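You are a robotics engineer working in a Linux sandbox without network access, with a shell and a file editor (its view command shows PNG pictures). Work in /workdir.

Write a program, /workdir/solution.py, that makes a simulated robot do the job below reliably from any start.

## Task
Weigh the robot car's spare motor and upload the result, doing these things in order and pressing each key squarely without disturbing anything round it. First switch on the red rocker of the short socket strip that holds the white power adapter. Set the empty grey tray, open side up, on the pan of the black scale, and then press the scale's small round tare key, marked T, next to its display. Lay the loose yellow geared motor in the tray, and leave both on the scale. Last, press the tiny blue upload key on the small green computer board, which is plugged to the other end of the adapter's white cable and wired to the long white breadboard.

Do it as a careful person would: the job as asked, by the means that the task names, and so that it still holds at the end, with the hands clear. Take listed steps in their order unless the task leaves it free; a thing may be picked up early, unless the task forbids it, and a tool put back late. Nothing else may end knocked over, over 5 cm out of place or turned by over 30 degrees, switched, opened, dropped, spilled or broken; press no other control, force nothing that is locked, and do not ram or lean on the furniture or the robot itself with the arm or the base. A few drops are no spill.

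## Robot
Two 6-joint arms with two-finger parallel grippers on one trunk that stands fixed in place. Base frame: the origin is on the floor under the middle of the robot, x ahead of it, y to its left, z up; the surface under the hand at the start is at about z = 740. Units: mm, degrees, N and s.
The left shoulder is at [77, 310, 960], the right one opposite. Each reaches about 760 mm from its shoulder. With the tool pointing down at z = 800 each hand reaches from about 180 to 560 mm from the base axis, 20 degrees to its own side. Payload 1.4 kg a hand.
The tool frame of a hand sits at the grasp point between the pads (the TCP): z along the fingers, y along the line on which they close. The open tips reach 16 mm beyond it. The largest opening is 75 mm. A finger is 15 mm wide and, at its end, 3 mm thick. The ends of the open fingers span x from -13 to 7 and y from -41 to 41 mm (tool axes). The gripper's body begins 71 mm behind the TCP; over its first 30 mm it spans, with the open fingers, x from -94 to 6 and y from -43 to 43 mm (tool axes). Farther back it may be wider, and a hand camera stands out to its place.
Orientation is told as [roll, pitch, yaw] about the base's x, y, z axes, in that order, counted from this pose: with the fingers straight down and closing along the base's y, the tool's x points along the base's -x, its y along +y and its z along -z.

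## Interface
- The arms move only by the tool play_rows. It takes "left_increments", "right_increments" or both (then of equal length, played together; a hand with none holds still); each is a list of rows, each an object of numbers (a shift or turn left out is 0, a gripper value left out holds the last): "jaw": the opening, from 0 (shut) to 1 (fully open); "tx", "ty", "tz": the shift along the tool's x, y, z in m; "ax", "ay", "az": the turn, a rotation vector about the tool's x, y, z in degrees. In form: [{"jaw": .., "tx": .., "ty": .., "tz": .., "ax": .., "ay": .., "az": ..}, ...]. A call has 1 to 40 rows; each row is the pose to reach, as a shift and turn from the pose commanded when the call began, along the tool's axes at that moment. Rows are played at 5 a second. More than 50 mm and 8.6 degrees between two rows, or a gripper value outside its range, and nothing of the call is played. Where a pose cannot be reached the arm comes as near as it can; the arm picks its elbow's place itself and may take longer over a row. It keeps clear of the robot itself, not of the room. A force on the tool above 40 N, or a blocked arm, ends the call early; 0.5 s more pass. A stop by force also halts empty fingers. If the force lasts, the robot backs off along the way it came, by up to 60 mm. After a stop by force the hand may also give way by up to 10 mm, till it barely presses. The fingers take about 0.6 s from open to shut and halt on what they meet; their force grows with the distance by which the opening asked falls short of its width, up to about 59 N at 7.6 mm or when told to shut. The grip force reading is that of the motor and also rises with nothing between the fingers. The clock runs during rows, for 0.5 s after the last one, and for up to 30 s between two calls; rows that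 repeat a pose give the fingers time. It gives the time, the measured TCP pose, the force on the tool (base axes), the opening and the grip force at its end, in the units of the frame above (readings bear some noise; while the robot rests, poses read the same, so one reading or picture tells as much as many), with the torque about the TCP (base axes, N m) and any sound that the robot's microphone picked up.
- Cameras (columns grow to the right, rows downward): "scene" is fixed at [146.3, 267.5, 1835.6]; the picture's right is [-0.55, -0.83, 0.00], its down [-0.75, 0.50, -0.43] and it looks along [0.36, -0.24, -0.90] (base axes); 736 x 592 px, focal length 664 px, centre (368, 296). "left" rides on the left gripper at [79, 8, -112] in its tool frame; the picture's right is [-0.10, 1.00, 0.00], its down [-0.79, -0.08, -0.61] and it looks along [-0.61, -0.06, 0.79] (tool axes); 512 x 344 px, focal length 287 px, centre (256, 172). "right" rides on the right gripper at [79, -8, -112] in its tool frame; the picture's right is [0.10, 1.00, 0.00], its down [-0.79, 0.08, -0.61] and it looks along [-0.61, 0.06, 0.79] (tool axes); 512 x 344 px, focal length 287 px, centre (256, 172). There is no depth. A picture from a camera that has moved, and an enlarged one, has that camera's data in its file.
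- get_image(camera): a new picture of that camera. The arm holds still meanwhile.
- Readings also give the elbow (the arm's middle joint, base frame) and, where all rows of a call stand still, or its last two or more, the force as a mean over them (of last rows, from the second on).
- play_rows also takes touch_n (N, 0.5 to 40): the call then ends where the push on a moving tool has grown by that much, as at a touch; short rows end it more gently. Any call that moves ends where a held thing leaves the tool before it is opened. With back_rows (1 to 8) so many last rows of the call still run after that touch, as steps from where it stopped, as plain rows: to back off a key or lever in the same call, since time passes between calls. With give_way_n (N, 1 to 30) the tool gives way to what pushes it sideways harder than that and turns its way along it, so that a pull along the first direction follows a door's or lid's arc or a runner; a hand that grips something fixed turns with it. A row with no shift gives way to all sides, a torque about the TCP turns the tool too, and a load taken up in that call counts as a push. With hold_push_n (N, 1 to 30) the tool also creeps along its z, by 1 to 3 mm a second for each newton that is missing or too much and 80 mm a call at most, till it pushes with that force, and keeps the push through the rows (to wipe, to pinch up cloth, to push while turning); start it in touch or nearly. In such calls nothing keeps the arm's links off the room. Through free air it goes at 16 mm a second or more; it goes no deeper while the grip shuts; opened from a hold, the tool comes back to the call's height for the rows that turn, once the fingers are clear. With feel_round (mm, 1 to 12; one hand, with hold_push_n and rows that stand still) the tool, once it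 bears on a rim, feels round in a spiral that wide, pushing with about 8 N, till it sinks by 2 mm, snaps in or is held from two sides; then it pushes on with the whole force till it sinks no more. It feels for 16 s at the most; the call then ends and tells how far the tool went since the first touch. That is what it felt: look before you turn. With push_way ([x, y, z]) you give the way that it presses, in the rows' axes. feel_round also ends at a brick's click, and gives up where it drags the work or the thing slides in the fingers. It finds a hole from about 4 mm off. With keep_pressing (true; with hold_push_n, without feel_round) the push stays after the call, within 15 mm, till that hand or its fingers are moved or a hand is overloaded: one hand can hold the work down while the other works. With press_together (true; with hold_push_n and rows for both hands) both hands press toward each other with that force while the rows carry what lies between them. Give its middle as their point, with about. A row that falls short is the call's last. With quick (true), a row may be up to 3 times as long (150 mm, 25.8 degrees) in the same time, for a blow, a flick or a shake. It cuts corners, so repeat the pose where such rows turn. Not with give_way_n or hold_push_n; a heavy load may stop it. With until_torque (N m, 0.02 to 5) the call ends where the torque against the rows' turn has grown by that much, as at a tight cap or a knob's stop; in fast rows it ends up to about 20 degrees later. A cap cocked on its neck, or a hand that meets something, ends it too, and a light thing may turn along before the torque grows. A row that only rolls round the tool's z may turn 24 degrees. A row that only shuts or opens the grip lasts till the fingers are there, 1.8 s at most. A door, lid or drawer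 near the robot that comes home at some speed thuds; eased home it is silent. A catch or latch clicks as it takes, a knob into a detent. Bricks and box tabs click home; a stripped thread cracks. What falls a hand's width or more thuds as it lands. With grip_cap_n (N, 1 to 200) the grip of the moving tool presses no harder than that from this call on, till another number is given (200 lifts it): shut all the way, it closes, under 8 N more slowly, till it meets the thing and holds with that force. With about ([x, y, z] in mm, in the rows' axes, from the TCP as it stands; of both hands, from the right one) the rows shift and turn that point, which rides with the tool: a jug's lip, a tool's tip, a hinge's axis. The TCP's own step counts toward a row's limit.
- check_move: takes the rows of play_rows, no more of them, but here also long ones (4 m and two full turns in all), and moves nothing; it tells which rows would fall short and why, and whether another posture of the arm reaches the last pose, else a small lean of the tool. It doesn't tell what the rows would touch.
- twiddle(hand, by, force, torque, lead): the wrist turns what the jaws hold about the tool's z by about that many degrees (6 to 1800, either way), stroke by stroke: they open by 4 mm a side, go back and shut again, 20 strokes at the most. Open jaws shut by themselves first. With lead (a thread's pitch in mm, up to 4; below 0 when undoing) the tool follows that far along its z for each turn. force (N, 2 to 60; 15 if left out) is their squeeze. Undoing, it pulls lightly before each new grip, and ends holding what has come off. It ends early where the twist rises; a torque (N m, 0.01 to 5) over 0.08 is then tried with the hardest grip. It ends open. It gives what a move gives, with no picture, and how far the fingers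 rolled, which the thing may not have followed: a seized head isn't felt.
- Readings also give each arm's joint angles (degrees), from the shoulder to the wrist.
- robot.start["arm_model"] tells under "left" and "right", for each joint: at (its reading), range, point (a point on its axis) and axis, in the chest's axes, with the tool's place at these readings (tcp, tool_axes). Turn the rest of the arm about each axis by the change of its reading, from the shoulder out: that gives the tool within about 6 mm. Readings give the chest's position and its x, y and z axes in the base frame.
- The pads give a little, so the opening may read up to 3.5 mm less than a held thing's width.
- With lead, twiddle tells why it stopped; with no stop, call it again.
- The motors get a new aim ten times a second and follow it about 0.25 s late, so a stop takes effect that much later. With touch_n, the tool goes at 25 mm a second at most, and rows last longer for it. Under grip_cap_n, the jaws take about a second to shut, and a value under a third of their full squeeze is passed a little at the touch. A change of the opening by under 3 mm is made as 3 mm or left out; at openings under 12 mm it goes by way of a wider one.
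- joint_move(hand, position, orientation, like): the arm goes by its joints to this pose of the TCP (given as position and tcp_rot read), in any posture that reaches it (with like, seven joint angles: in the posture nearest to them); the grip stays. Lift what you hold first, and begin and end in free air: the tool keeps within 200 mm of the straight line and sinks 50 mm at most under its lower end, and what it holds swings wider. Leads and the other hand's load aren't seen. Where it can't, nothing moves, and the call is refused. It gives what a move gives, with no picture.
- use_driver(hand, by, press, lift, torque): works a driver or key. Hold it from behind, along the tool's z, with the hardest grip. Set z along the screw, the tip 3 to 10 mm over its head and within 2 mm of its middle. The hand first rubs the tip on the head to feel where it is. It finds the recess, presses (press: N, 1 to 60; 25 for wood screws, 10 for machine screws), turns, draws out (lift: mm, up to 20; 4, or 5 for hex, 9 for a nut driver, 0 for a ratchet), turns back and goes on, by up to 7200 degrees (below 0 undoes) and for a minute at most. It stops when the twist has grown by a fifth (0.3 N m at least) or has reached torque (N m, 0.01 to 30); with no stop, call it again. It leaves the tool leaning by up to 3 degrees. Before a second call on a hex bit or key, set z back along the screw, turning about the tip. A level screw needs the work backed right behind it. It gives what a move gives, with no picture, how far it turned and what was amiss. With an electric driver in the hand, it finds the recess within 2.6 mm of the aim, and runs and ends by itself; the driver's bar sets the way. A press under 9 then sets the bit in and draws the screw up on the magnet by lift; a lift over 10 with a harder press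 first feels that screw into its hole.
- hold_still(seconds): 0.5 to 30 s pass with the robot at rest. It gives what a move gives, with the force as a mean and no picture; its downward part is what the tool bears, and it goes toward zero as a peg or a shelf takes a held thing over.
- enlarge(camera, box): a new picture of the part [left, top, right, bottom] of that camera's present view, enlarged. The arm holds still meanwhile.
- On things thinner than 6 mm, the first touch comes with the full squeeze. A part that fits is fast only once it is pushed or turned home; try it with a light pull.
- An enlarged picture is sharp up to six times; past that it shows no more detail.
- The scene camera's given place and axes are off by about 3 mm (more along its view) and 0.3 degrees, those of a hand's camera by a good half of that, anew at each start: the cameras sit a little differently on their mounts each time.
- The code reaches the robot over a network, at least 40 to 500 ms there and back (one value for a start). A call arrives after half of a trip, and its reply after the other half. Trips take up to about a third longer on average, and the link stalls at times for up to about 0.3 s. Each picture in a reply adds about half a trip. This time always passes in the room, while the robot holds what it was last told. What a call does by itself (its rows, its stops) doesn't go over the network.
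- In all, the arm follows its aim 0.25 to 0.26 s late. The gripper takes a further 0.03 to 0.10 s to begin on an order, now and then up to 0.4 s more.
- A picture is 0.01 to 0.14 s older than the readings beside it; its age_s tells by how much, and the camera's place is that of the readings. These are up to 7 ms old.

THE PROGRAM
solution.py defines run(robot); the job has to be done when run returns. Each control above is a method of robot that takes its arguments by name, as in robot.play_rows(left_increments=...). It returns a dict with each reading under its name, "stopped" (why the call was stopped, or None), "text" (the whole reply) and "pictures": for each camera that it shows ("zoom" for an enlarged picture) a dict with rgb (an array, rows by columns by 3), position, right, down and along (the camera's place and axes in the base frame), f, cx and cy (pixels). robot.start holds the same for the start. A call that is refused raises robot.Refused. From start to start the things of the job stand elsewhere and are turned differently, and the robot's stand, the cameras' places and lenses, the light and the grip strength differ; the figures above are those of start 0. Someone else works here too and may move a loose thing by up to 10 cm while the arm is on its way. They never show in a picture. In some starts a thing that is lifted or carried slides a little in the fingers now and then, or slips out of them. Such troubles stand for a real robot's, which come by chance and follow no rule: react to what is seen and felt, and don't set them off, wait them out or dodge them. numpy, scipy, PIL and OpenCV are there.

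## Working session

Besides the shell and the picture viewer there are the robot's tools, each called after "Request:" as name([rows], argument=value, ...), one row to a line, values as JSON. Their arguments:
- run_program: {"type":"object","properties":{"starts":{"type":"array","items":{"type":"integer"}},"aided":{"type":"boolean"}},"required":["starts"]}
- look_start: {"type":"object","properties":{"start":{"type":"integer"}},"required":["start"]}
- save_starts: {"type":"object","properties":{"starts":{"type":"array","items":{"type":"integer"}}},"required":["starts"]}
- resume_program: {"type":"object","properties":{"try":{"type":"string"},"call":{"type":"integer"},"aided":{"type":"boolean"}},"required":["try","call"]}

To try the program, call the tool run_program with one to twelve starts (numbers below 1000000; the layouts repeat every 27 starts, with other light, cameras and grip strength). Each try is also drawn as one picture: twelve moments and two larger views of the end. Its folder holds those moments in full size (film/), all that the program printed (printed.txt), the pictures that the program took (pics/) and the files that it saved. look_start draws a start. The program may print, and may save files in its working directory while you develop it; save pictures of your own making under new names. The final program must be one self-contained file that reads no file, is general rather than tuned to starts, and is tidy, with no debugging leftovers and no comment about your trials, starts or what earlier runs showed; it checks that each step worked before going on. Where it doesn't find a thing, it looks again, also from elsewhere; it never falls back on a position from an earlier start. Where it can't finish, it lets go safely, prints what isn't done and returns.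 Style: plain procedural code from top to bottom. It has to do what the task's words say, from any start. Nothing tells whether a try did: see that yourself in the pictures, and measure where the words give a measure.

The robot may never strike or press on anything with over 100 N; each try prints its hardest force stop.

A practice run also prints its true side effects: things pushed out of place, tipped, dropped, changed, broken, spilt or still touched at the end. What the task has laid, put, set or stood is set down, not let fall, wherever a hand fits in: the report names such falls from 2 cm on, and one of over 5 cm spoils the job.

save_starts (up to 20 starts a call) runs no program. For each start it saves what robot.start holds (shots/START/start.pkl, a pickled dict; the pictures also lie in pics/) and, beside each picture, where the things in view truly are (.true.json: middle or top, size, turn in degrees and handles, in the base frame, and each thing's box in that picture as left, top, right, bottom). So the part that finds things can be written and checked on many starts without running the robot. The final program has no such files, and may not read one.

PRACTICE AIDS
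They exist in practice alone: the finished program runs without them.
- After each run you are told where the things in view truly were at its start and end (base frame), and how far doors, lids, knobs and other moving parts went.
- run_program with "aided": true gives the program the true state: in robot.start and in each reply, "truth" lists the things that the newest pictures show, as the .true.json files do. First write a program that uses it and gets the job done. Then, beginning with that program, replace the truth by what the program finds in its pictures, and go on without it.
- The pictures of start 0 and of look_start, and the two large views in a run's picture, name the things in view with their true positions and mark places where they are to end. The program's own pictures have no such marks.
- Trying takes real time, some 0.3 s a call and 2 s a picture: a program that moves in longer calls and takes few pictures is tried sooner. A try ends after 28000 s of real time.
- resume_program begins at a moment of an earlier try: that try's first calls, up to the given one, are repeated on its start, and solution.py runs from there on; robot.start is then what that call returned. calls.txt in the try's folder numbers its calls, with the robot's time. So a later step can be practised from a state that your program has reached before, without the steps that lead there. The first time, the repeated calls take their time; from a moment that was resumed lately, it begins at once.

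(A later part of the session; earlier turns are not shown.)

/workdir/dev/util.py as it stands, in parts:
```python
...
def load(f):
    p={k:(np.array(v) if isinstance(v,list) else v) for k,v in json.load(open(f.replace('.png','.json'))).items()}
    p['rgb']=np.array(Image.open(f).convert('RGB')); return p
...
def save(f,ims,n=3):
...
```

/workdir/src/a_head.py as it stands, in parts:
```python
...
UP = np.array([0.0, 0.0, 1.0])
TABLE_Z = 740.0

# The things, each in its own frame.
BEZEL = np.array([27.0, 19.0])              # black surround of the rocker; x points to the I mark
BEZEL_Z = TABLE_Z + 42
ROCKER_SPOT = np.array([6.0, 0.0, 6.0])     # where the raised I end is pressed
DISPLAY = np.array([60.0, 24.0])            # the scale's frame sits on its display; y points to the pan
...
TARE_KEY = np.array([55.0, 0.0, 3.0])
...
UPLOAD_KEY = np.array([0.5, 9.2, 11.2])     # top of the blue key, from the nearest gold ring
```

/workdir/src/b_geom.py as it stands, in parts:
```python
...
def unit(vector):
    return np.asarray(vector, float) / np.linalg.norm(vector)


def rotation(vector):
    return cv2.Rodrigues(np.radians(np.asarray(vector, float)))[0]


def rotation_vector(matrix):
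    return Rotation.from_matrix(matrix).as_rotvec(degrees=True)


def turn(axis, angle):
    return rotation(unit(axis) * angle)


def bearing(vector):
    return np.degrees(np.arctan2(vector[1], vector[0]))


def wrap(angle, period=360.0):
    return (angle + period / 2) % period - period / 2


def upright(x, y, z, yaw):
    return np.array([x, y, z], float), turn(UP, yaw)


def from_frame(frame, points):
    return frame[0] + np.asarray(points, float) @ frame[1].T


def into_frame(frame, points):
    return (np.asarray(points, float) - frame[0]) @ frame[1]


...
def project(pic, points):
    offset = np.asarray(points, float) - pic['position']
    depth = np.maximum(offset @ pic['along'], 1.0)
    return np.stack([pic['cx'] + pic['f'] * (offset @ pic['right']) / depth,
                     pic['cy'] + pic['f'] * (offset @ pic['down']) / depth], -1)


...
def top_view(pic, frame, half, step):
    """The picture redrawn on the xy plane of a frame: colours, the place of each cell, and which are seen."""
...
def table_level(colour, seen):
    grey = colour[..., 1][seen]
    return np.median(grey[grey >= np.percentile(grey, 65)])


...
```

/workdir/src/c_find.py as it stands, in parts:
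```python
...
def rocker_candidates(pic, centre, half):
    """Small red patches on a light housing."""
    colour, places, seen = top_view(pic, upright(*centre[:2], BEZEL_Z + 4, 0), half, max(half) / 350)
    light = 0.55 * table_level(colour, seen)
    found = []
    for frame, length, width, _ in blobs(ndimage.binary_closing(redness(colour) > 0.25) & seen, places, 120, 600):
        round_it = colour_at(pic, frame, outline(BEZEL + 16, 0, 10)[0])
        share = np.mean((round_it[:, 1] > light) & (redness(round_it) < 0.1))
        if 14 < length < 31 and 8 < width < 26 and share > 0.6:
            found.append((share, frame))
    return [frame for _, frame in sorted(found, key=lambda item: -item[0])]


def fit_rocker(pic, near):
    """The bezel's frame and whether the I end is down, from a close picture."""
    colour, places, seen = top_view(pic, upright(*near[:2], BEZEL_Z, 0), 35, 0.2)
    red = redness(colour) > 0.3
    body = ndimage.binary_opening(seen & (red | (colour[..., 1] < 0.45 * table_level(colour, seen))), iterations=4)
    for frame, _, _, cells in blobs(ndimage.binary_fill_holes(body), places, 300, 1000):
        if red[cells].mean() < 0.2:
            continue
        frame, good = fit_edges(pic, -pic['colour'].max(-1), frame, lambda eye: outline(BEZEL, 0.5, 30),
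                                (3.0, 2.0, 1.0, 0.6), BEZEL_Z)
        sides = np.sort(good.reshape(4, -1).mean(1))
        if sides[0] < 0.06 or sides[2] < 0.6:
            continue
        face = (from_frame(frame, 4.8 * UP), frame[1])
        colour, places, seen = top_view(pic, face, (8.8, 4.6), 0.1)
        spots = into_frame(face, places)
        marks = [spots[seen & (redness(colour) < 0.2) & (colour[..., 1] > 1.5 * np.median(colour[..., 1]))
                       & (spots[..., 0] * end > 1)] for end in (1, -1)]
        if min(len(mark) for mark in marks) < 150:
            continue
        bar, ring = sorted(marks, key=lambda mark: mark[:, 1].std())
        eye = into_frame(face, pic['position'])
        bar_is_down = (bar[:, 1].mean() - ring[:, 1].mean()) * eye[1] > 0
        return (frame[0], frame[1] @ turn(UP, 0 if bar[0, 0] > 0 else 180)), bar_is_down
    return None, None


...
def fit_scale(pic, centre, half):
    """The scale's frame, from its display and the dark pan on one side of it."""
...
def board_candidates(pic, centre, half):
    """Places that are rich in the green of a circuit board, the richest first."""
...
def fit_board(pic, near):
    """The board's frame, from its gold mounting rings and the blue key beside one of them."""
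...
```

```bash
cd /workdir; python3 - <<'E'
s=open('src/a_head.py').read()
s=s.replace("BEZEL_Z = TABLE_Z + 42","BEZEL_Z = TABLE_Z + 40").replace("np.array([6.0, 0.0, 6.0])  ","np.array([5.2, 0.0, 8.3])  ")
s=s.rstrip()+'''

# The robot.
DOWN = np.diag([-1.0, 1.0, -1.0])           # the tool's axes at roll, pitch and yaw 0
CHEST = np.array([0.0, 0.0, 960.0])
JOINTS = [0, 1, 3, 4, 5, 6]                 # the readings' third joint is a dummy
PLAY = np.array([0.25, 0.8, 0.5, 0.4, 0.3, 0.3])        # lead that a joint needs to overcome its friction
STIFFNESS = np.array([80.0, 80.0, 80.0, 10.0, 10.0, 10.0]) * np.radians(1000)       # N mm per degree
TIP = np.array([-0.5, 0.0, 16.0])           # middle of the shut fingers' end, in the tool's frame
TIP_SIZE = np.array([11.0, 3.7])
SIDE = {'left': 1, 'right': -1}


class Trouble(Exception):
    """A step that can't be finished."""


'''
open('src/a_head.py','w').write(s)
s=open('src/c_find.py').read()
s=s.replace("from_frame(frame, 4.8 * UP)","from_frame(frame, 7 * UP)").replace("(8.8, 4.6), 0.1)","(9.0, 4.4), 0.1)").replace("upright(*near[:2], BEZEL_Z, 0), 35, 0.2)","upright(*near[:2], BEZEL_Z, 0), 55, 0.25)").replace("BEZEL_Z + 4","BEZEL_Z + 6")
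s=s.rstrip()+'''


def fit_fingertip(pic, corner, across):
    """The line of sight to a fingertip that stands dark against the table near the given point, or None."""
    along = unit(corner - pic['position'])
    outward = unit(np.cross(along, across)) * np.sign(np.cross(along, across) @ -pic['down'])
    colour, places, _ = top_view(pic, (corner, np.c_[np.cross(outward, along), outward, along]), 7, 0.05)
    grey = colour[..., 1]
    dark, light = np.percentile(grey[:, :10], 10), np.percentile(grey[:, -20:], 50)
    finger = grey < np.hypot(dark, light) / 2 ** 0.5
    widths = finger.sum(0)
    if light < 1.4 * dark or widths[-20:].any() or not widths[:10].all():
        return None
    end = np.flatnonzero(widths > 16)[-1]
    middle = int(np.flatnonzero(finger[:, end - 10]).mean())
    return unit(places[middle, end] - pic['position']) if 30 < widths[end - 10] < 90 else None


'''
open('src/c_find.py','w').write(s)
E
cat > src/d_arm.py <<'E'
# ---------------------------------------------------------------- the arms
# A pose is a frame at the fingers' end.  arm['twist'] turns the tool's axes as read into those last seen.

def forward(arm, joints):
    """The TCP's frame at these joint angles, and a point on and the direction of each joint's axis."""
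    model, axes, origin, points, spins = arm['model'], np.eye(3), CHEST, [], []
    for index, angle in zip(JOINTS, joints):
        points.append(origin + axes @ model['point'][index])
        spins.append(axes @ model['axis'][index])
        axes = axes @ turn(model['axis'][index], angle - model['at'][index])
        origin = points[-1] - axes @ model['point'][index]
    return (origin + axes @ model['tcp'], axes @ np.transpose(model['tool_axes'])), np.array(points), np.array(spins)


def shoulder(arm):
    return CHEST + arm['model']['point'][0]


def heading(arm, place):
    return bearing(place - shoulder(arm))


def inverse(arm, tcp, seed=None):
    """The joint angles for a frame of the TCP, elbow up, or None."""
    low, high = np.array(arm['model']['range'])[JOINTS].T
    low[2] = 18
    if seed is None:
        swing = heading(arm, tcp[0])
        roll = wrap(bearing(-tcp[1][:, 0]) - swing)
        swing_sign, roll_sign = (np.sign(arm['model']['axis'][index][2]) for index in (0, 6))
        seed = [swing * swing_sign, 45, 70, 60, 90, roll * roll_sign]
    joints = np.clip(seed, low, high)
    for _ in range(40):
        (origin, axes), points, spins = forward(arm, joints)
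        error = np.r_[tcp[0] - origin, 200 * np.radians(rotation_vector(tcp[1] @ axes.T))]
        if np.linalg.norm(error) < 0.005:
            return joints
        jacobian = np.c_[np.cross(spins, origin - points), 200 * spins].T
        step = np.degrees(np.linalg.solve(jacobian.T @ jacobian + 4 * np.eye(6), jacobian.T @ error))
        joints = np.clip(joints + step * min(1.0, 15 / np.abs(step).max()), low, high)
    return None


def tcp_for(arm, pose):
    axes = arm['twist'].T @ pose[1]
    return pose[0] - axes @ arm['tip'], axes


def pose_of(arm):
    return from_frame(arm['tcp'], arm['tip']), arm['twist'] @ arm['tcp'][1]


def posture(arm, pose, seed=None):
    """Joint angles for a pose with the elbow well bent and the wrist off its stops, or None."""
    joints = inverse(arm, tcp_for(arm, pose), seed)
    return joints if joints is not None and joints[2] > 36 and abs(joints[3]) < 85 and abs(joints[5]) < 112 else None


def read(arm, reply):
    hand = arm['hand']
    axes = Rotation.from_euler('xyz', reply[hand + '_tcp_rot'], degrees=True).as_matrix() @ DOWN
    arm['tcp'] = (np.array(reply[hand + '_position']), axes)
    joints = np.array(reply[hand + '_joint angles'])[JOINTS]
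    exact = inverse(arm, arm['tcp'], joints)
    arm.update(joints=joints if exact is None else exact, opening=reply[hand + '_opening'], reply=reply)


def make_arm(robot, hand):
    arm = dict(robot=robot, hand=hand, model=robot.start['arm_model'][hand], twist=np.eye(3), tip=TIP, white=np.ones(3))
    read(arm, robot.start)
    pic = robot.start['pictures'][hand]
    arm['lens'] = {name: pic[name] @ arm['tcp'][1] for name in ('right', 'down', 'along')}
    arm['lens'].update({name: pic[name] for name in ('f', 'cx', 'cy')}, position=into_frame(arm['tcp'], pic['position']))
    arm['aim'] = arm['joints']
    return arm


def play(arm, aims, jaw=None, **options):
    """Play one row for each set of joint angles."""
    start, rows = forward(arm, arm['aim'])[0], []
    for aim in aims:
        origin, axes = forward(arm, aim)[0]
        numbers = np.r_[into_frame(start, origin) / 1000, rotation_vector(start[1].T @ axes)]
        rows.append(dict(zip(('tx', 'ty', 'tz', 'ax', 'ay', 'az'), numbers.tolist())))
        if jaw is not None:
            rows[-1]['jaw'] = float(jaw) / 75
    read(arm, arm['robot'].play_rows(**{arm['hand'] + '_increments': rows}, **options))
    arm['aim'] = arm['joints'] if arm['reply']['stopped'] else aims[-1]
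    if arm['reply']['stopped']:
        raise Trouble('the %s arm was stopped: %s' % (arm['hand'], arm['reply']['stopped']))


def follow(arm, path, jaw=None):
    """Go through joint angles, the aim of each joint leading it by as much as its friction holds it back."""
    before, lead, aims = arm['joints'], arm['aim'] - arm['joints'], []
    low, high = np.minimum(lead, -PLAY), np.maximum(lead, PLAY)
    for joints in path:
        lead = np.clip(lead + 6 * (joints - before), low, high)
        aims.append(joints + lead)
        before = joints
    for first in range(0, len(aims), 40):
        play(arm, aims[first:first + 40], jaw)


def line(start, end, step):
    """Frames from one to another, easing in and out, at most about a step apart."""
    spin = rotation_vector(end[1] @ start[1].T)
    count = int(1.6 * max(np.linalg.norm(end[0] - start[0]) / step, np.linalg.norm(spin) / min(6, step / 4))) + 1
    shares = (1 - np.cos(np.linspace(0, np.pi, count + 1)[1:])) / 2
    return [(start[0] + share * (end[0] - start[0]), rotation(share * spin) @ start[1]) for share in shares]


def glide(arm, pose, step=25.0, jaw=None):
    """Move the fingers' end straight to a pose."""
    path = [arm['joints']]
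    for between in line(pose_of(arm), pose, step):
        path.append(inverse(arm, tcp_for(arm, between), path[-1]))
        if path[-1] is None:
            raise Trouble('a place is out of the %s arm\'s reach' % arm['hand'])
    follow(arm, path[1:], jaw)


def settle(arm, pose, tolerance):
    """Glide to a pose and correct till the readings show it, the height a third as strictly."""
    for _ in range(6):
        glide(arm, pose, 15.0)
        if np.linalg.norm((pose_of(arm)[0] - pose[0]) * [1, 1, 0.33]) < tolerance:
            break


def set_jaw(arm, opening, **options):
    play(arm, [arm['aim']] * 2, opening, **options)


def rest(arm, seconds):
    read(arm, arm['robot'].hold_still(seconds=seconds))


def travel(arm, pose):
    """Swing by the joints to a pose high above the table."""
    joints = inverse(arm, tcp_for(arm, pose))
    if joints is None:
        raise Trouble('a place is out of the %s arm\'s reach' % arm['hand'])
    origin, axes = forward(arm, joints)[0]
    angles = Rotation.from_matrix(axes @ DOWN).as_euler('xyz', degrees=True)
    read(arm, arm['robot'].joint_move(hand=arm['hand'], position=origin.tolist(), orientation=angles.tolist(),
                                      like=np.insert(joints, 2, 0).tolist()))
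    arm['aim'] = arm['joints'] if arm['reply']['stopped'] else joints
    if arm['reply']['stopped']:
        raise Trouble('the %s arm was stopped: %s' % (arm['hand'], arm['reply']['stopped']))


def raised(arm, pose, height):
    """A pose this far above another, drawn back toward the shoulder as far as the arm needs."""
    inward = unit((shoulder(arm) - pose[0]) * [1, 1, 0])
    for back in range(0, 200, 10):
        above = (pose[0] + height * UP + back * inward, pose[1])
        joints = inverse(arm, tcp_for(arm, above))
        if joints is not None and joints[2] > 42:
            break
    return above


def withdraw(arm):
    """Lift the hand clear of everything on the table."""
    for level, step in ((TABLE_Z + 75, 12.0), (TABLE_Z + 170, 25.0)):
        pose = pose_of(arm)
        if pose[0][2] < level - 10:
            glide(arm, raised(arm, pose, level - pose[0][2]) if step > 20 else (pose[0] + (level - pose[0][2]) * UP, pose[1]), step)


def park(arm):
    """Put the arm out to its side, out of the scene camera's way."""
    withdraw(arm)
    arm['twist'] = np.eye(3)
    travel(arm, (np.array([270.0, SIDE[arm['hand']] * 450, 1000]), DOWN))


# ---------------------------------------------------------------- looking

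def zoom(robot, camera, view, centre, radius):
    """An enlarged picture of a ball's worth of a camera's view."""
    size = 2 * np.array([view['cx'], view['cy']])
    half = size / size[1] * view['f'] * radius / ((centre - view['position']) @ view['along'])
    half = np.clip(half, size / 12, size / 2)
    middle = np.clip(project(view, centre), half, size - half)
    box = np.round(np.r_[middle - half, middle + half]).astype(int)
    return dict(robot.enlarge(camera=camera, box=box.tolist())['pictures']['zoom'])


def hand_picture(arm, centre=None, radius=None):
    """A picture from the hand, enlarged round a place if one is given, its camera set right by the twist."""
    robot, pose = arm['robot'], pose_of(arm)
    view = dict(arm['lens'], position=from_frame(pose, arm['lens']['position'] - arm['tip']))
    view.update({name: pose[1] @ view[name] for name in ('right', 'down', 'along')})
    if centre is None:
        pic = dict(robot.get_image(camera=arm['hand'])['pictures'][arm['hand']])
    else:
        pic = zoom(robot, arm['hand'], view, centre, radius)
    pic.update({name: arm['twist'] @ pic[name] for name in ('right', 'down', 'along')})
    pic['position'] = pose[0] + arm['twist'] @ (pic['position'] - pose[0])
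    pic.update(colour=(pic['rgb'] / arm['white']).astype(np.float32), opening=arm['opening'])
    return pic


def level(arm, frame, yaw=None):
    """A frame that the hand has seen, stood upright (and turned to a known yaw); the twist takes up the difference."""
    own = bearing(frame[1][:, 0])
    axes = turn(UP, own if yaw is None or abs(wrap(yaw - own)) > 12 else yaw)
    fix, tip = axes @ frame[1].T, pose_of(arm)[0]
    arm['twist'] = fix @ arm['twist']
    return tip + fix @ (frame[0] - tip), axes


def calibrate(arm, spots):
    """Over bare table, learn the hand camera's white and where it sees the fingers' end."""
    for spot in spots:
        axes = turn(UP, heading(arm, spot)) @ DOWN
        pose = (spot + 75 * UP + 45 * axes[:, 0], axes)
        if posture(arm, pose) is None:
            continue
        travel(arm, raised(arm, pose, 100))
        glide(arm, pose, jaw=45)
        rest(arm, 0.6)
        corners = [from_frame(arm['tcp'], TIP + [TIP_SIZE[0] / 2, side * (arm['opening'] + TIP_SIZE[1] / 2) / 2, 0])
                   for side in (1, -1)]
        pic = hand_picture(arm, np.mean(corners, 0), 24)
        rays = [fit_fingertip(pic, corner, arm['tcp'][1][:, 1]) for corner in corners]
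        withdraw(arm)
        if rays[0] is not None and rays[1] is not None:
            tool = arm['tcp'][1]
            return rays
    return None
E
python3 -c "
import pickle;s=pickle.load(open('shots/0/start.pkl','rb'));print(s['arm_model']['left']); p=s['pictures']['right'];print({k:(v if k!='rgb' else 0) for k,v in p.items()})
d=pickle.load(open('runs/007_start9/data.pkl','rb'))
for e in d['D'][4:7]: print({k:(v if k!='rgb' else 0) for k,v in e['pic'].items()})"
```

```text
{'at': [-30.19, 5.2, 0.0, 91.41, 83.13, 90.77, -30.24], 'range': [[-148.0, 173.0], [-88.0, 118.0], [0.0, 0.0], [2.0, 175.0], [-88.0, 88.0], [2.0, 178.0], [-118.0, 118.0]], 'point': [[60.0, 300.0, -40.9], [77.3, 310.0, 0.0], [77.3, 310.0, 0.0], [98.0, 322.1, 262.9], [314.3, 447.9, 294.3], [348.7, 468.0, 220.5], [314.5, 448.6, 185.0]], 'axis': [[0.0, 0.0, -1.0], [-0.5029, 0.8643, 0.0], [0.0, 0.0, 0.0], [-0.5029, 0.8643, 0.0], [-0.5029, 0.8643, 0.0], [0.8643, 0.5029, 0.0045], [0.0029, -0.0139, 0.9999]], 'slides': [False, False, False, False, False, False, False], 'tcp': [270.1, 450.5, 54.2], 'tool_axes': [[-1.0, 0.0007, 0.0029], [0.0007, 0.9999, 0.0139], [-0.0029, 0.0139, -0.9999]]}
{'position': array([ 225.9, -143.2, 1126.7]), 'right': array([-0.1039,  0.9946,  0.009 ]), 'down': array([0.7867, 0.0766, 0.6125]), 'along': array([ 0.6085,  0.0708, -0.7904]), 'f': 286.8, 'cx': 256.0, 'cy': 172.0, 'age_s': 0.037, 'rgb': 0}
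{'position': array([575.2, 158.8, 984.1]), 'right': array([-0.9495,  0.2097, -0.2333]), 'down': array([0.0232, 0.7887, 0.6144]), 'along': array([ 0.3129,  0.5779, -0.7537]), 'f': 286.8, 'cx': 256.0, 'cy': 172.0, 'age_s': 0.089, 'rgb': 0}
{'position': array([575.2, 158.8, 984.2]), 'right': array([-0.9495,  0.2097, -0.2334]), 'down': array([0.0231, 0.7887, 0.6144]), 'along': array([ 0.3129,  0.5779, -0.7537]), 'f': 1095.8, 'cx': 149.0, 'cy': 489.1, 'age_s': 0.1, 'rgb': 0}
{'position': array([578.1, 159.3, 945.7]), 'right': array([-0.946 ,  0.2089, -0.2478]), 'down': array([0.0135, 0.7891, 0.6141]), 'along': array([ 0.3238,  0.5777, -0.7493]), 'f': 286.8, 'cx': 256.0, 'cy': 172.0, 'age_s': 0.077, 'rgb': 0}
```

```bash
cd /workdir; python3 - <<'E'
s=open('src/d_arm.py').read()
i=s.index("        pic = hand_picture(arm, np.mean(corners, 0), 24)")
s=s[:i]+'''        pic = hand_picture(arm, np.mean(corners, 0), 24)
        rays = [fit_fingertip(pic, corner, arm['tcp'][1][:, 1]) for corner in corners]
        if rays[0] is not None and rays[1] is not None:
            ranges = np.linalg.lstsq(np.c_[rays[0], -rays[1]], corners[0] - corners[1], rcond=None)[0]
            shift = (pic['position'] + ranges @ rays / 2 - np.mean(corners, 0)) @ arm['tcp'][1]
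            if np.linalg.norm(shift) < 12:
                table = np.median(pic['rgb'][:len(pic['rgb']) // 4].reshape(-1, 3), 0)
                arm.update(tip=TIP + shift, white=table / table[1])
                return withdraw(arm)
        withdraw(arm)
    raise Trouble('the %s hand camera found no bare table to see its fingers against' % arm['hand'])


'''
open('src/d_arm.py','w').write(s)
E
cat > src/e_press.py <<'E'
def scene_picture(scene, centre=None, radius=None):
    """A new picture from the scene camera, enlarged round a place if one is given."""
    if centre is None:
        pic = dict(scene['robot'].get_image(camera='scene')['pictures']['scene'])
    else:
        pic = zoom(scene['robot'], 'scene', scene['view'], centre, radius)
    pic['colour'] = (pic['rgb'] / scene['white']).astype(np.float32)
    return pic


def make_scene(robot):
    scene = dict(robot=robot, white=np.ones(3))
    scene['view'] = scene_picture(scene)
    colour, _, seen = top_view(scene['view'], upright(*BENCH, 0), 250, 4.0)
    table = np.median(colour[seen & (colour[..., 1] >= np.percentile(colour[seen][:, 1], 65))], 0)
    scene['white'] = table / table[1]
    return scene


def free_room(pic):
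    """Places on the table and how far each is from the nearest thing or edge."""
    step = 3.0
    colour, places, seen = top_view(pic, upright(*BENCH, 0), BENCH_HALF, step)
    grey = colour[..., 1]
    bare = seen & (grey > 0.68 * table_level(colour, seen)) & (np.ptp(colour, axis=-1) < 0.1 * grey)
    bare &= np.abs(grey - ndimage.median_filter(grey, 7)) < 0.08 * grey
    return places.reshape(-1, 3), step * ndimage.distance_transform_edt(np.pad(bare, 1))[1:-1, 1:-1].ravel()


def bare_spots(arm, pic):
    """A few wide bare places on the table that are handy for an arm, the best first."""
    places, room = free_room(pic)
    away = np.abs(np.linalg.norm((places - shoulder(arm))[:, :2], axis=1) - 370)
    merit = np.minimum(room, 80) - 0.3 * away - np.maximum(320 - places[:, 0], 0)
    spots = []
    for _ in range(6):
        spots.append(places[merit.argmax()])
        merit[np.linalg.norm(places - spots[-1], axis=1) < 50] = -np.inf
    return spots


# ---------------------------------------------------------------- pressing keys

def press_axes(arm, key):
    """The steepest tool that reaches a key: leaning away from the shoulder, the long edge of its end level."""
    for tilt in range(0, 56, 2):
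        axes = turn(UP, heading(arm, key)) @ turn([0, -1, 0], tilt) @ turn(UP, 90) @ DOWN
        joints = posture(arm, (key + 25 * UP, axes))
        if joints is not None and joints[2] > 42:
            return axes
    raise Trouble('a key is out of the %s arm\'s reach' % arm['hand'])


def over(key, axes, height):
    """The pose that holds the lowest edge of the fingers' end this far above a key."""
    return key + height * UP + np.clip(4 * axes[2, 1], -1, 1) * 0.35 * TIP_SIZE[1] * axes[:, 1], axes


def aim_at(arm, frame, spot, fit, view):
    """Bring the shut fingers over a spot of a thing till two looks agree on it; returns the thing's frame, or None.

    fit(pic, frame) finds the frame in a picture; view is the middle and the radius of what it needs to see.
    """
    yaw, key = bearing(frame[1][:, 0]), from_frame(frame, spot)
    axes = press_axes(arm, key)
    if np.linalg.norm(pose_of(arm)[0] - key) > 100:
        withdraw(arm)
        travel(arm, raised(arm, over(key, axes, 0), 165))
    glide(arm, raised(arm, over(key, axes, 0), 65), jaw=0)
    margin = 25
    for _ in range(7):
        rest(arm, 0.6)
        seen = fit(hand_picture(arm, from_frame(frame, view[0]), view[1] + margin), frame)
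        if seen is None:
            margin += 25
            glide(arm, raised(arm, over(key, axes, 0), 45 + margin / 3))
            continue
        frame, before = level(arm, seen, yaw), key
        key = from_frame(frame, spot)
        if margin == 0 and np.linalg.norm(key - before) < 2.5 and np.linalg.norm((pose_of(arm)[0] - key)[:2]) < 5:
            return frame
        axes, margin = press_axes(arm, key), 0
        if pose_of(arm)[0][2] > key[2] + 40:
            glide(arm, over(key, axes, 38), 15.0)
        settle(arm, over(key, axes, 26), 1.5)
    return None


def sink(arm, pose, lowest):
    """Lower the hand in small steps on the line through a pose till something holds it up; False if nothing does."""
    short = 0.0
    while short < 5.0:
        height = pose_of(arm)[0][2]
        if height < lowest:
            return False
        step = np.clip((height - pose[0][2]) / 2.5, 2.0, 6.0)
        glide(arm, (np.r_[pose[0][:2], height - step], pose[1]), 15.0)
        short = max(0.0, short + 0.8 * step - (height - pose_of(arm)[0][2]))
    return True


def push(arm, force):
    """Add a force at the fingers' end, and take it off again; returns how far the end went down under it.

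    Each soft joint is wound up by its share of the force, so that the fingers don't skid.
    """
    (tip, _), start = pose_of(arm), arm['aim']
    _, points, spins = forward(arm, arm['joints'])
    wind = np.cross(spins, tip - points) @ force / STIFFNESS
    play(arm, [start + share * wind for share in (0.25, 0.5, 0.75, 1.0)])
    depth = tip[2] - pose_of(arm)[0][2]
    play(arm, [start + share * wind for share in (0.6, 0.2, -0.3)])
    return depth


def press(arm, key, force):
    """Press the key that the fingers are over and lift them off it."""
    pose = over(key, pose_of(arm)[1], 0)
    if sink(arm, pose, key[2] - 7):
        push(arm, force)
    glide(arm, (pose_of(arm)[0] + 30 * UP, pose[1]), 8.0)


E
python3 - <<'E'
s=open('/workdir/src/a_head.py').read()
s=s.replace("TABLE_Z = 740.0\n","TABLE_Z = 740.0\nBENCH, BENCH_HALF = np.array([520.0, 0.0, TABLE_Z]), (355, 520)     # the part of the table that the arms reach\n")
open('/workdir/src/a_head.py','w').write(s)
E
cat > dev/log.py <<'E'

# ---- dev logging
import pickle, time as _t
np.set_printoptions(precision=1,suppress=True,linewidth=220)
LOG=open('log.txt','w'); REF={'p':np.zeros(3)}; PICS=[]
def log(*a): print(*a,file=LOG); LOG.flush()
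_read=read
def read(arm,reply):
    _read(arm,reply); h=arm['hand']
    ex=[l for l in reply['text'].split('\n') if l and not l.startswith(('left','right','chest','time'))]
    arm['ex']=ex
_play=play
def play(arm,aims,jaw=None,**o):
    import inspect
    try: _play(arm,aims,jaw,**o)
    finally:
        r=arm['reply']; h=arm['hand']
        log('%.1f'%r['time_s'],h[0],'/'.join(f.function for f in inspect.stack()[1:5] if f.function not in('follow','<module>'))[:28],len(aims),pose_of(arm)[0]-REF['p'],'lead',np.array2string(arm['aim']-arm['joints'],precision=2),'F',np.array(r[h+'_force']),'o',arm['opening'],' '.join(arm['ex'])[:150])
_level=level
def level(arm,frame,yaw=None):
    f=_level(arm,frame,yaw); log('  level',f[0],'%.1f'%bearing(f[1][:,0]),'twist',rotation_vector(arm['twist'])); return f
_hp=hand_picture
def hand_picture(arm,centre=None,radius=None):
    p=_hp(arm,centre,radius); PICS.append({k:v for k,v in p.items() if k!='colour'}|dict(white=arm['white'],centre=centre,cam=arm['hand'],pose=pose_of(arm))); log('  pic',len(PICS)-1); return p
_sp=scene_picture
def scene_picture(scene,centre=None,radius=None):
    p=_sp(scene,centre,radius); PICS.append({k:v for k,v in p.items() if k!='colour'}|dict(white=scene['white'],centre=centre,cam='scene')); log('  scenepic',len(PICS)-1); return p
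_sink=sink
def sink(arm,pose,lowest):
    REF['p']=pose[0].copy(); log('  sink to',pose[0],'tilt %.0f'%np.degrees(np.arccos(-pose[1][2,2])),'q',arm['joints']); return _sink(arm,pose,lowest)
_travel=travel
def travel(arm,pose):
    REF['p']=np.zeros(3); _travel(arm,pose); log('%.1f'%arm['reply']['time_s'],arm['hand'][0],'travel',pose_of(arm)[0],arm['joints'],'lead',np.array2string(arm['aim']-arm['joints'],precision=2),' '.join(arm['ex'])[:150])
_run=run
def run(robot):
    try: _run(robot)
    finally: pickle.dump(PICS,open('pics.pkl','wb'))
E
cat > dev/e4.py <<'E'
def run(robot):
    left, right = make_arm(robot,'left'), make_arm(robot,'right')
    park(left); park(right)
    scene=make_scene(robot); pic=scene_picture(scene)
    for arm in (left,right):
        calibrate(arm,bare_spots(arm,pic)); print(arm['hand'],arm['tip'],np.round(arm['white'],2).tolist()); park(arm)
    near=rocker_candidates(pic,BENCH,BENCH_HALF)[0][0]
    rocker,on=fit_rocker(scene_picture(scene,near,60),near)
    scale=fit_scale(pic,BENCH,BENCH_HALF)
    for near in board_candidates(pic,BENCH,BENCH_HALF):
        board=fit_board(scene_picture(scene,near,85),near)
        if board: break
    fr=lambda p,f: fit_rocker(p,f[0])[0]
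    f=aim_at(left,rocker,ROCKER_SPOT,fr,(np.zeros(3),20))
    press(left,from_frame(f,ROCKER_SPOT),-5*UP+1.5*f[1][:,0]); rest(left,.6)
    print('rocker',fit_rocker(hand_picture(left,f[0],25),f[0])[1]); park(left)
    f=aim_at(right,scale,TARE_KEY,lambda p,f: fit_scale(p,f[0],(90,90)),(np.array([12.,0,0]),42))
    press(right,from_frame(f,TARE_KEY),-4*UP); hand_picture(right,f[0],50)
    f=aim_at(right,board,UPLOAD_KEY,lambda p,f: fit_board(p,from_frame(f,[-30,24,0])),(np.array([-30.,24,0]),42))
    press(right,from_frame(f,UPLOAD_KEY),-4*UP); hand_picture(right,from_frame(f,[-30,24,0]),42); rest(right,2); hand_picture(right,from_frame(f,[-30,24,0]),42)
    park(right)
E
cat > dev/build.sh <<'E'
#!/bin/bash
# build.sh main.py [nolog]
cd /workdir; cat src/[a-y]_*.py $1 > solution.py; [ -z "$2" ] && cat dev/log.py >> solution.py; python3 -m py_compile solution.py; rm -rf __pycache__
E
chmod +x dev/build.sh; dev/build.sh dev/e4.py
```

```text
(no output)
```

Request:
run_program(starts=[9])

```text
start 9: the program ran to its end; ended at 145 s after 118 calls; force stops 0; side effects: none; picture: runs/010_start9/film.png
truly, at the start (base frame, mm): short socket rail switch middle [619.0, 235.0, 784.0], turned to -12.0 degrees (shut -12.0, open 12.0); grey recycling tray middle [313.0, 39.0, 751.0], turned 142.0 degrees; kitchen scale pan top [540.0, -52.0, 758.0], turned 0.0 degrees; kitchen scale tare button middle [595.0, -156.0, 759.0], slid to -0.0 (shut 0.0, open 2.0); geared motor middle [310.0, -224.0, 751.0], turned -113.0 degrees; grey recycling tray floor top [313.0, 39.0, 742.0], turned 142.0 degrees; marker pen middle [430.0, -340.0, 749.0], turned -70.0 degrees; kitchen scale middle [540.0, -70.0, 749.0], turned 0.0 degrees
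truly, at the end (base frame, mm): short socket rail switch middle [621.0, 235.0, 784.0], turned to 12.0 degrees (shut -12.0, open 12.0); grey recycling tray middle [313.0, 39.0, 751.0], turned 142.0 degrees; kitchen scale pan top [540.0, -52.0, 758.0], turned 0.0 degrees; kitchen scale tare button middle [595.0, -156.0, 759.0], slid to -0.0 (shut 0.0, open 2.0); geared motor middle [310.0, -224.0, 751.0], turned -113.0 degrees; grey recycling tray floor top [313.0, 39.0, 742.0], turned 142.0 degrees; upload button middle [702.0, -319.0, 751.0], slid to -0.0 (shut 0.0, open 1.0); pliers middle [427.0, -520.0, 748.0], turned -98.0 degrees; marker pen middle [430.0, -340.0, 749.0], turned -70.0 degrees; insulating tape middle [490.0, -690.0, 749.0], turned -90.0 degrees; empty tape core middle [435.0, -755.0, 749.0], turned -90.0 degrees
truly, parts that move: short socket rail switch turns from -12 (shut) to 12 (open) degrees: -12 at the start, -12 to 12 on the way, 12 at the end; kitchen scale tare button slides from 0 (shut) to 2 (open) mm: -0 at the start, -0 to 2 on the way, -0 at the end; upload button slides from 0 (shut) to 1 (open) mm: -0 at the start, -0 to 1 on the way, -0 at the end
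left [5.1 0.3 9.8] [1.0, 1.0, 0.96]
right [ 2.7  1.5 13.9] [1.07, 1.0, 0.93]
rocker True
```

```bash
cd /workdir/runs/010_start9; sed 's/glide\///; s/   */ /g' log.txt | cut -c1-190 | sed -n '1,200p'
```

```text
0.9 l travel [269.6 449.1 998.2] [-30.4 5.4 91.2 83.7 90.2 -30.5] lead [-0.25 -0.09 -0.38 0.13 -0.2 -0.15] 
2.5 r travel [ 273.9 -452.1 998.3] [-30.5 5.9 90.5 83.2 90.2 -30.4] lead [-0.12 -0.61 0.32 0.62 -0.16 -0.22] 
 scenepic 0
 scenepic 1
4.8 l travel [372. 214.4 917.2] [15.2 21.2 89.9 68.6 89.7 -0.3] lead [-0.01 0.67 -0.38 0. 0.3 0.29] 
7.0 l calibrate/run 7 [372.4 215.3 813.8] lead [-0.07 0.64 0.39 -0.42 0.3 0.33] F [-1. 0.5 2.5] o 45.1 
 pic 2
10.8 l withdraw/calibrate 6 [365.9 217.9 910.3] lead [-0.04 -0.62 -0.7 0.32 0.1 -0.04] F [-0.9 -0.8 -3.1] o 45.1 
12.3 l travel [271. 450.7 996.6] [-29.7 6.9 91.4 82.2 90.7 -29.6] lead [-0.35 -0.71 -0.14 0.3 -0.66 -0.45] 
14.0 r travel [ 330. -137.1 919.1] [31.1 18.3 93.2 67.1 89.9 -0.1] lead [0.1 0.83 0.05 0.43 0.1 0.14] 
16.2 r calibrate/run 7 [ 326.1 -138. 813.2] lead [0.12 0.83 0.03 0.07 0.3 0.02] F [-0.1 -0.1 1.4] o 45.1 
 pic 3
20.1 r withdraw/calibrate 7 [ 321.9 -139.3 910.7] lead [ 0.2 -0.65 -0.57 0.22 0.3 -0.01] F [ 0.5 -0.2 -3.4] o 45.1 
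21.8 r travel [ 269.4 -450.2 995.4] [-30.4 6.6 91. 83.1 90.4 -30.2] lead [-0.11 -0.6 -0.56 0.33 -0.37 -0.31] 
 scenepic 4
 scenepic 5
 scenepic 6
25.6 l travel [577. 252. 957.5] [-0.6 44.6 47.6 71.6 88.5 83.9] lead [ 0.09 0.54 -0.05 -0.27 -0.17 0.41] 
27.9 l aim_at/run 8 [619. 245.9 854.3] lead [ 0.21 0.71 -0.24 -0.38 -0.1 0.69] F [-7.5 1.2 -0.4] o 0.0 
 pic 7
 level [620.9 230.7 781.2] -0.1 twist [ 0.5 -0.8 -2.3]
31.5 l aim_at/run 4 [628.3 229.6 828.5] lead [ 0.09 1.02 -0.82 0.2 0.08 0.28] F [ 4.3 -0.8 0.1] o 0.0 
32.7 l settle/aim_at 2 [624.8 231.9 810.7] lead [-0.15 0.72 0.1 -0.44 -0.38 -0.35] F [-4.5 -0.1 1.1] o 0.0 
33.7 l settle/aim_at 1 [628.4 229.1 816.8] lead [ 0.15 -1.03 0.09 -0.65 -0.27 -0.27] F [-6.1 0.5 -2.2] o 0.0 
34.8 l settle/aim_at 1 [627.4 232.5 815.3] lead [-0.12 -0.84 0.07 -0.33 0.07 0.26] F [-9.8 0.6 -1.6] o 0.0 
35.9 l settle/aim_at 1 [626.3 229.9 815.4] lead [ 0.19 0.29 -0.66 0.27 -0.27 0.13] F [-9.2 0.5 -1.4] o 0.0 
 pic 8
 level [621. 231. 782.5] -0.1 twist [ 0.8 -1.2 -2.4]
 sink to [627.4 230.8 791.2] tilt 16 q [ 1.8 62.8 46.4 55.7 88.7 87.4]
38.8 l sink/sink 1 [ 2.8 0.3 22.3] lead [-0.14 0.84 -0.41 -0.46 -0.17 -0.36] F [-8.1 -0.4 0.1] o 0.0 
39.8 l sink/sink 1 [-0.6 -1.5 12. ] lead [ 0.07 0.64 -0.07 0.22 0.2 -0.31] F [8.6 0.6 0.5] o 0.0 
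40.9 l sink/sink 1 [-1.2 1. 5. ] lead [-0.06 0.66 0.29 -0.37 -0. -0.03] F [-13.7 -0.1 0.4] o 0.0 
41.9 l sink/sink 1 [-0.9 -1.3 2.6] lead [ 0.11 0.74 0.57 -0.61 0.28 0.06] F [2. 0.5 2.9] o 0.0 
43.0 l sink/sink 1 [-0.5 1.4 2.6] lead [-0.08 1. 0.65 -0.99 0.27 -0.11] F [ 6.5 -0.3 1.9] o 0.0 
43.9 l sink/sink 1 [ 0.2 -1.5 1.2] lead [ 0.09 0.92 0.95 -1.21 0.29 0.1 ] F [-2.7 0.2 0.9] o 0.0 heard: click
44.9 l sink/sink 1 [1.6 0.8 0.2] lead [-0.15 1.29 0.29 -0.33 0.25 -0.14] F [ 8.8 -0.7 3.9] o 0.0 
45.9 l sink/sink 1 [ 1.4 -1.3 0.2] lead [ 0.16 1.59 -0.78 0.88 0.42 0.27] F [-2.5 1. 1.8] o 0.0 
46.9 l sink/sink 1 [1.7 1.2 0.2] lead [-0.09 1.4 -0.02 0.5 0.54 0.1 ] F [ 2.9 -0.5 2.6] o 0.0 
48.5 l push/press/run/run 4 [ 1.3 2.3 -1.4] lead [-0.07 2.73 1.43 -0.34 2.14 0.04] F [-14.2 0.4 7.5] o 0.0 
49.8 l push/press/run/run 3 [1.6 0.2 0.5] lead [-0.05 0.71 0.05 0.3 0.44 0.01] F [ 3.6 -0.1 1.6] o 0.0 
52.0 l press/run 7 [ 0.2 -0.2 27.6] lead [ 0.24 -0.92 -0.89 0.6 0.57 -0.13] F [-0.6 -0.4 -2.5] o 0.0 
 pic 9
56.0 l withdraw/park 7 [-28. 4.9 121.6] lead [-0.16 -0.95 -0.23 0.38 -0.17 -0.14] F [10.8 -0.2 0.3] o 0.0 
57.7 l travel [272.1 451.6 998.3] [-30. 6.9 90.9 82.4 90.1 -30. ] lead [ 0.01 -0.71 0.36 0.18 -0.1 0.01] 
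59.3 r travel [ 557.5 -152.2 934.9] [ 22. 48.9 43.6 74.7 90.9 -84.3] lead [-0.36 0.73 0.55 -0.36 0.25 -0.31] 
61.9 r aim_at/run 8 [ 588. -149.4 825.8] lead [-0.22 0.58 -0.19 -0.49 0.21 -0.23] F [1.3 1.3 0.6] o 0.0 
 pic 10
 level [ 538. -164.8 753.7] 0.0 twist [ 1.7 -2.4 3. ]
65.4 r aim_at/run 4 [ 596.8 -163.1 798.1] lead [-0.29 1.09 -0.48 0.05 0.29 0.35] F [-2.3 -0.6 1.1] o 0.0 
66.7 r settle/aim_at 2 [ 593.1 -165.5 777.8] lead [-0.25 0.71 0.12 0.02 0.19 0.38] F [-9.5 -3.5 0.9] o 0.0 
67.7 r settle/aim_at 1 [ 592.4 -164.2 782.3] lead [-0.01 -1.29 0.45 -0.69 0.07 0.18] F [ 0.7 0.9 -2.7] o 0.0 
68.6 r settle/aim_at 1 [ 596.3 -164.7 784.7] lead [-0.17 -1.29 0.81 -0.55 0.2 -0.42] F [ 4.8 2. -0.6] o 0.0 
69.6 r settle/aim_at 1 [ 591.3 -163.7 783.4] lead [ 0.04 -1.32 1.06 -0.63 -0.39 -0.34] F [-2.6 -1.5 -2.2] o 0.0 
70.6 r settle/aim_at 1 [ 592.5 -165.1 782.4] lead [-0.13 -1.16 0.73 -0.76 -0.04 0.17] F [ 2.2 1.3 -1.5] o 0.0 
71.6 r settle/aim_at 1 [ 596.2 -161.6 783.9] lead [ 0.07 -0.23 -0.29 -0.36 0.41 0.29] F [-1.5 -1.6 1.1] o 0.0 
 pic 11
 level [ 537.7 -161.4 753.4] 0.0 twist [ 1.9 -2.7 2.7]
74.5 r settle/aim_at 1 [ 594.1 -161.8 784.3] lead [ 0.27 0.96 -0.48 0.24 0.35 -0.08] F [-1.4 -0.7 0.3] o 0.0 
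 pic 12
 level [ 537.4 -160.6 753.3] 0.0 twist [ 1.9 -2.8 2.5]
 sink to [ 593.6 -160.3 756.6] tilt 14 q [ 20.3 65.5 46.6 57.2 92.9 -82.3]
77.4 r sink/sink 1 [-1.6 -1.2 18.3] lead [ 0.32 0.6 0.52 -0.58 0.31 0.24] F [ 0.3 -0.3 1.4] o 0.0 
78.4 r sink/sink 1 [-2.2 -0.1 8.1] lead [ 0.26 1. -0.82 0.35 0.11 -0.12] F [-10.2 -4.5 1.4] o 0.0 
79.5 r sink/sink 1 [ 3.9 -0.2 5.8] lead [ 0.02 0.79 -0.31 0. 0.21 0.12] F [ 4.4 1.3 -0.6] o 0.0 
80.5 r sink/sink 1 [-1.5 0.1 1.1] lead [ 0.21 0.34 -0.32 0.98 -0.21 0.14] F [-3.1 -1.4 1.2] o 0.0 heard: click
81.5 r sink/sink 1 [-0.9 -0.1 1.4] lead [-0.04 1.07 -0.48 -0.06 0.26 -0.13] F [-12.9 -4.6 1.9] o 0.0 
82.5 r sink/sink 1 [ 0.7 -1. 2. ] lead [-0.14 1.2 -0.13 -0.76 -0.03 0.12] F [-6.9 -3. 2.1] o 0.0 
83.5 r sink/sink 1 [0. 0.9 0.8] lead [ 0.18 1.32 0.45 -0.72 -0.23 -0.38] F [-0.7 -1.1 3.7] o 0.0 
84.4 r sink/sink 1 [ 0.4 -0.9 0. ] lead [-0.14 1.51 0.36 -0.69 0.1 -0.28] F [-3.4 -1.1 3.5] o 0.0 
86.0 r push/press/run/run 4 [ 0.2 -1.2 -0.6] lead [-0.06 2.5 2.17 -0.63 -0.99 -0.04] F [-1.2 0.1 6.6] o 0.0 
87.4 r push/press/run/run 3 [ 1.3 -2.1 0. ] lead [-0.11 0.81 0.53 -1.18 0.09 -0.25] F [-4.2 -1.7 3.1] o 0.0 
89.5 r press/run 7 [ 0.4 -2.7 27.1] lead [-0.24 -1.49 0.25 -0.17 -0.35 -0.4 ] F [-0.1 -0.4 -3.2] o 0.0 
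 pic 13
91.9 r withdraw/aim_at 5 [ 2. -2.6 64.8] lead [-0.2 -1.58 1.08 -0.8 -0.4 -0.44] F [ 1.2 0.2 -0.6] o 0.0 
94.3 r withdraw/aim_at 7 [-40.4 -12.6 154.9] lead [ 0.15 -0.86 0.2 0.26 0.22 0.07] F [12.3 4. 1.9] o 0.0 
95.5 r travel [ 673.3 -314.2 927.2] [ 4.6 55. 41.6 52.1 95.6 -83.3] lead [ 0.82 0.27 0.8 -0.52 0.48 -0.37] 
97.6 r aim_at/run 7 [ 692.5 -302.2 820.7] lead [ 0.32 0.52 0.09 -1.05 0.3 -0.5 ] F [-9.4 -1.3 0.5] o 0.0 
 pic 14
 level [ 692.6 -322.9 734. ] -53.9 twist [ 0.6 -2.2 2.9]
101.5 r aim_at/run 5 [ 705.8 -317.3 787.8] lead [-0.25 0.61 0.33 -0.79 -0.21 0.29] F [-7.8 0.1 0.7] o 0.0 
102.7 r settle/aim_at 2 [ 701.5 -318.2 770.5] lead [-0.22 1.02 -0.42 0.22 0.25 0.21] F [7.9 1. 0. ] o 0.0 
 pic 15
 level [ 693.1 -326.4 733.3] -53.9 twist [ 0.5 -2.7 3.3]
106.0 r settle/aim_at 1 [ 699.7 -321.8 769.3] lead [-0.24 1.12 -1.12 0.42 0.29 0.42] F [-9.4 0.7 1.1] o 0.0 
107.0 r settle/aim_at 1 [ 701.9 -321.9 770.1] lead [-0.15 0.89 -0.9 0.3 0.17 0.58] F [-16.5 0.3 1.8] o 0.0 
 pic 16
110.3 r aim_at/run 2 [ 700.2 -322. 792.7] lead [-0.15 -1.23 -0.71 0.53 -0.2 0.35] F [-0.5 0.2 -2.4] o 0.0 
 pic 17
 level [ 694.3 -326. 734.8] -53.9 twist [ 0.2 -2.8 2.9]
113.5 r aim_at/run 1 [ 705.6 -321.9 789.7] lead [-0.11 1.18 0.58 -0.16 -0.11 -0.26] F [-0.3 -0.1 2.6] o 0.0 
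114.7 r settle/aim_at 2 [ 699.9 -321.1 765.6] lead [ 0.19 0.94 -0.3 0.05 0.11 0.01] F [-9. -1.3 2.7] o 0.0 
115.7 r settle/aim_at 1 [ 698.9 -321.2 767.1] lead [-0.11 -1.09 0.02 -0.88 -0.03 0.12] F [-11.4 -0.2 0.3] o 0.0 
116.6 r settle/aim_at 1 [ 704.4 -319.9 775. ] lead [ 0.15 -0.46 -0.57 0.23 0.24 0.21] F [ 7. 0.7 -1. ] o 0.0 
117.6 r settle/aim_at 1 [ 701.4 -322.6 772.4] lead [-0.11 1.11 -1.13 0.41 -0.1 0.2 ] F [-14.9 -0.9 1.4] o 0.0 
118.5 r settle/aim_at 1 [ 705.1 -319.7 774.4] lead [ 0.17 0.97 -0.63 0.43 0.08 -0.34] F [ 1.6 -0.5 0.4] o 0.0 
119.5 r settle/aim_at 1 [ 697.8 -323.3 767.3] lead [-0.14 0.01 0.02 -0.27 0.05 -0.21] F [-7.8 -0.6 0.3] o 0.0 
 pic 18
 level [ 693.6 -325.9 734.3] -53.9 twist [ 0.7 -2.8 3.2]
 sink to [ 702.4 -320.9 746.2] tilt 33 q [ 3.4 72.1 43.8 34.5 94.8 -83.2]
122.5 r sink/sink 1 [-0.9 0.8 17. ] lead [ 0.2 1.44 -1.41 0.68 0.41 0.29] F [-5.2 -0.6 1.1] o 0.0 
123.5 r sink/sink 1 [ 3.1 -0.4 11.9] lead [-0.1 0.76 -0.09 -0.55 0.22 0.27] F [-0.8 0.2 2.4] o 0.0 
124.5 r sink/sink 1 [ 2.8 -0.1 11.5] lead [ 0.02 -0.67 1.01 -0.55 -0.03 0.15] F [ 7.8 1.3 -1.5] o 0.0 
125.6 r sink/sink 1 [-1.7 0.4 4.1] lead [ 0.19 0.43 0.08 -0.01 0.26 -0.23] F [-15.4 -0.7 3.5] o 0.0 
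126.6 r sink/sink 1 [ 1.9 -1.4 3.7] lead [-0.01 0.48 0.38 -0.57 0.03 0.11] F [-10.4 -0.5 1.8] o 0.0 
127.5 r sink/sink 1 [1.6 0.6 3.4] lead [ 0.18 -0.68 0.43 -0.22 0.09 -0.1 ] F [ 4.3 -0.3 -1.9] o 0.0 
128.6 r sink/sink 1 [ 0.4 -1.7 2.3] lead [-0.04 0.4 -0.21 0.68 -0.26 0.24] F [-4.3 -0.5 1.5] o 0.0 
129.6 r sink/sink 1 [0.8 0.7 2. ] lead [ 0.19 0.93 -0.47 0.73 0.01 -0.08] F [-11.5 -1.6 1.6] o 0.0 
130.5 r sink/sink 1 [ 0.4 -1.6 2.2] lead [-0.05 1.23 -0.47 0.82 -0.08 0.18] F [-4.6 0. 1.4] o 0.0 
132.1 r push/press/run/run 4 [-1.3 -0.8 -0.1] lead [-0.06 3.02 0.26 3.45 -1.05 0.67] F [3.1 0.4 5.6] o 0.0 heard: click
133.5 r push/press/run/run 3 [ 1.6 -2.1 1.9] lead [-0.03 0.37 -0.3 0.03 0.13 0.01] F [ 9. 1.2 -0.5] o 0.0 heard: click
135.6 r press/run 7 [ 1.1 -2.8 29.3] lead [-0.23 -0.96 -0.75 0.69 -0.45 -0.2 ] F [ 7.4 0.1 -2.4] o 0.0 
 pic 19
 pic 20
141.2 r withdraw/park 6 [ 1.2 -3.4 68.4] lead [-0.16 -0.74 -1.27 1.06 -0.39 -0.26] F [ 2.7 0.4 -1.2] o 0.0 
143.4 r withdraw/park 7 [-43.7 -2.5 155.3] lead [ 0.28 -0.91 -0.58 0.84 0.32 0.3 ] F [ 3.4 -0.6 -1.4] o 0.0 
144.9 r travel [ 269.4 -450.4 996. ] [-30.2 6.6 91. 83.2 90.7 -30.5] lead [-0.33 -0.51 -0.53 0.29 -0.68 -0.03] 
```

```bash
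cd /workdir/dev; cat > pv.py <<'E'
import pickle,sys,glob,cv2,numpy as np
from util import save
ims=[]
for a in sys.argv[2:]:
    d,idx=a.split(':'); P=pickle.load(open(glob.glob(f'../runs/{d}*/pics.pkl')[0] if '_' not in d else f'../runs/{d}/pics.pkl','rb'))
    for i in idx.split(','):
        im=P[int(i)]['rgb'].copy(); im=cv2.resize(im,(im.shape[1]*344//im.shape[0],344),interpolation=cv2.INTER_AREA); cv2.putText(im,f'{d} {i}',(4,14),0,.5,(255,0,255),1); ims.append(im)
save('a.png',ims,int(sys.argv[1]))
E
python3 pv.py 4 010:2,3,9,13,16,18,19,20
```

```text
(no output)
```

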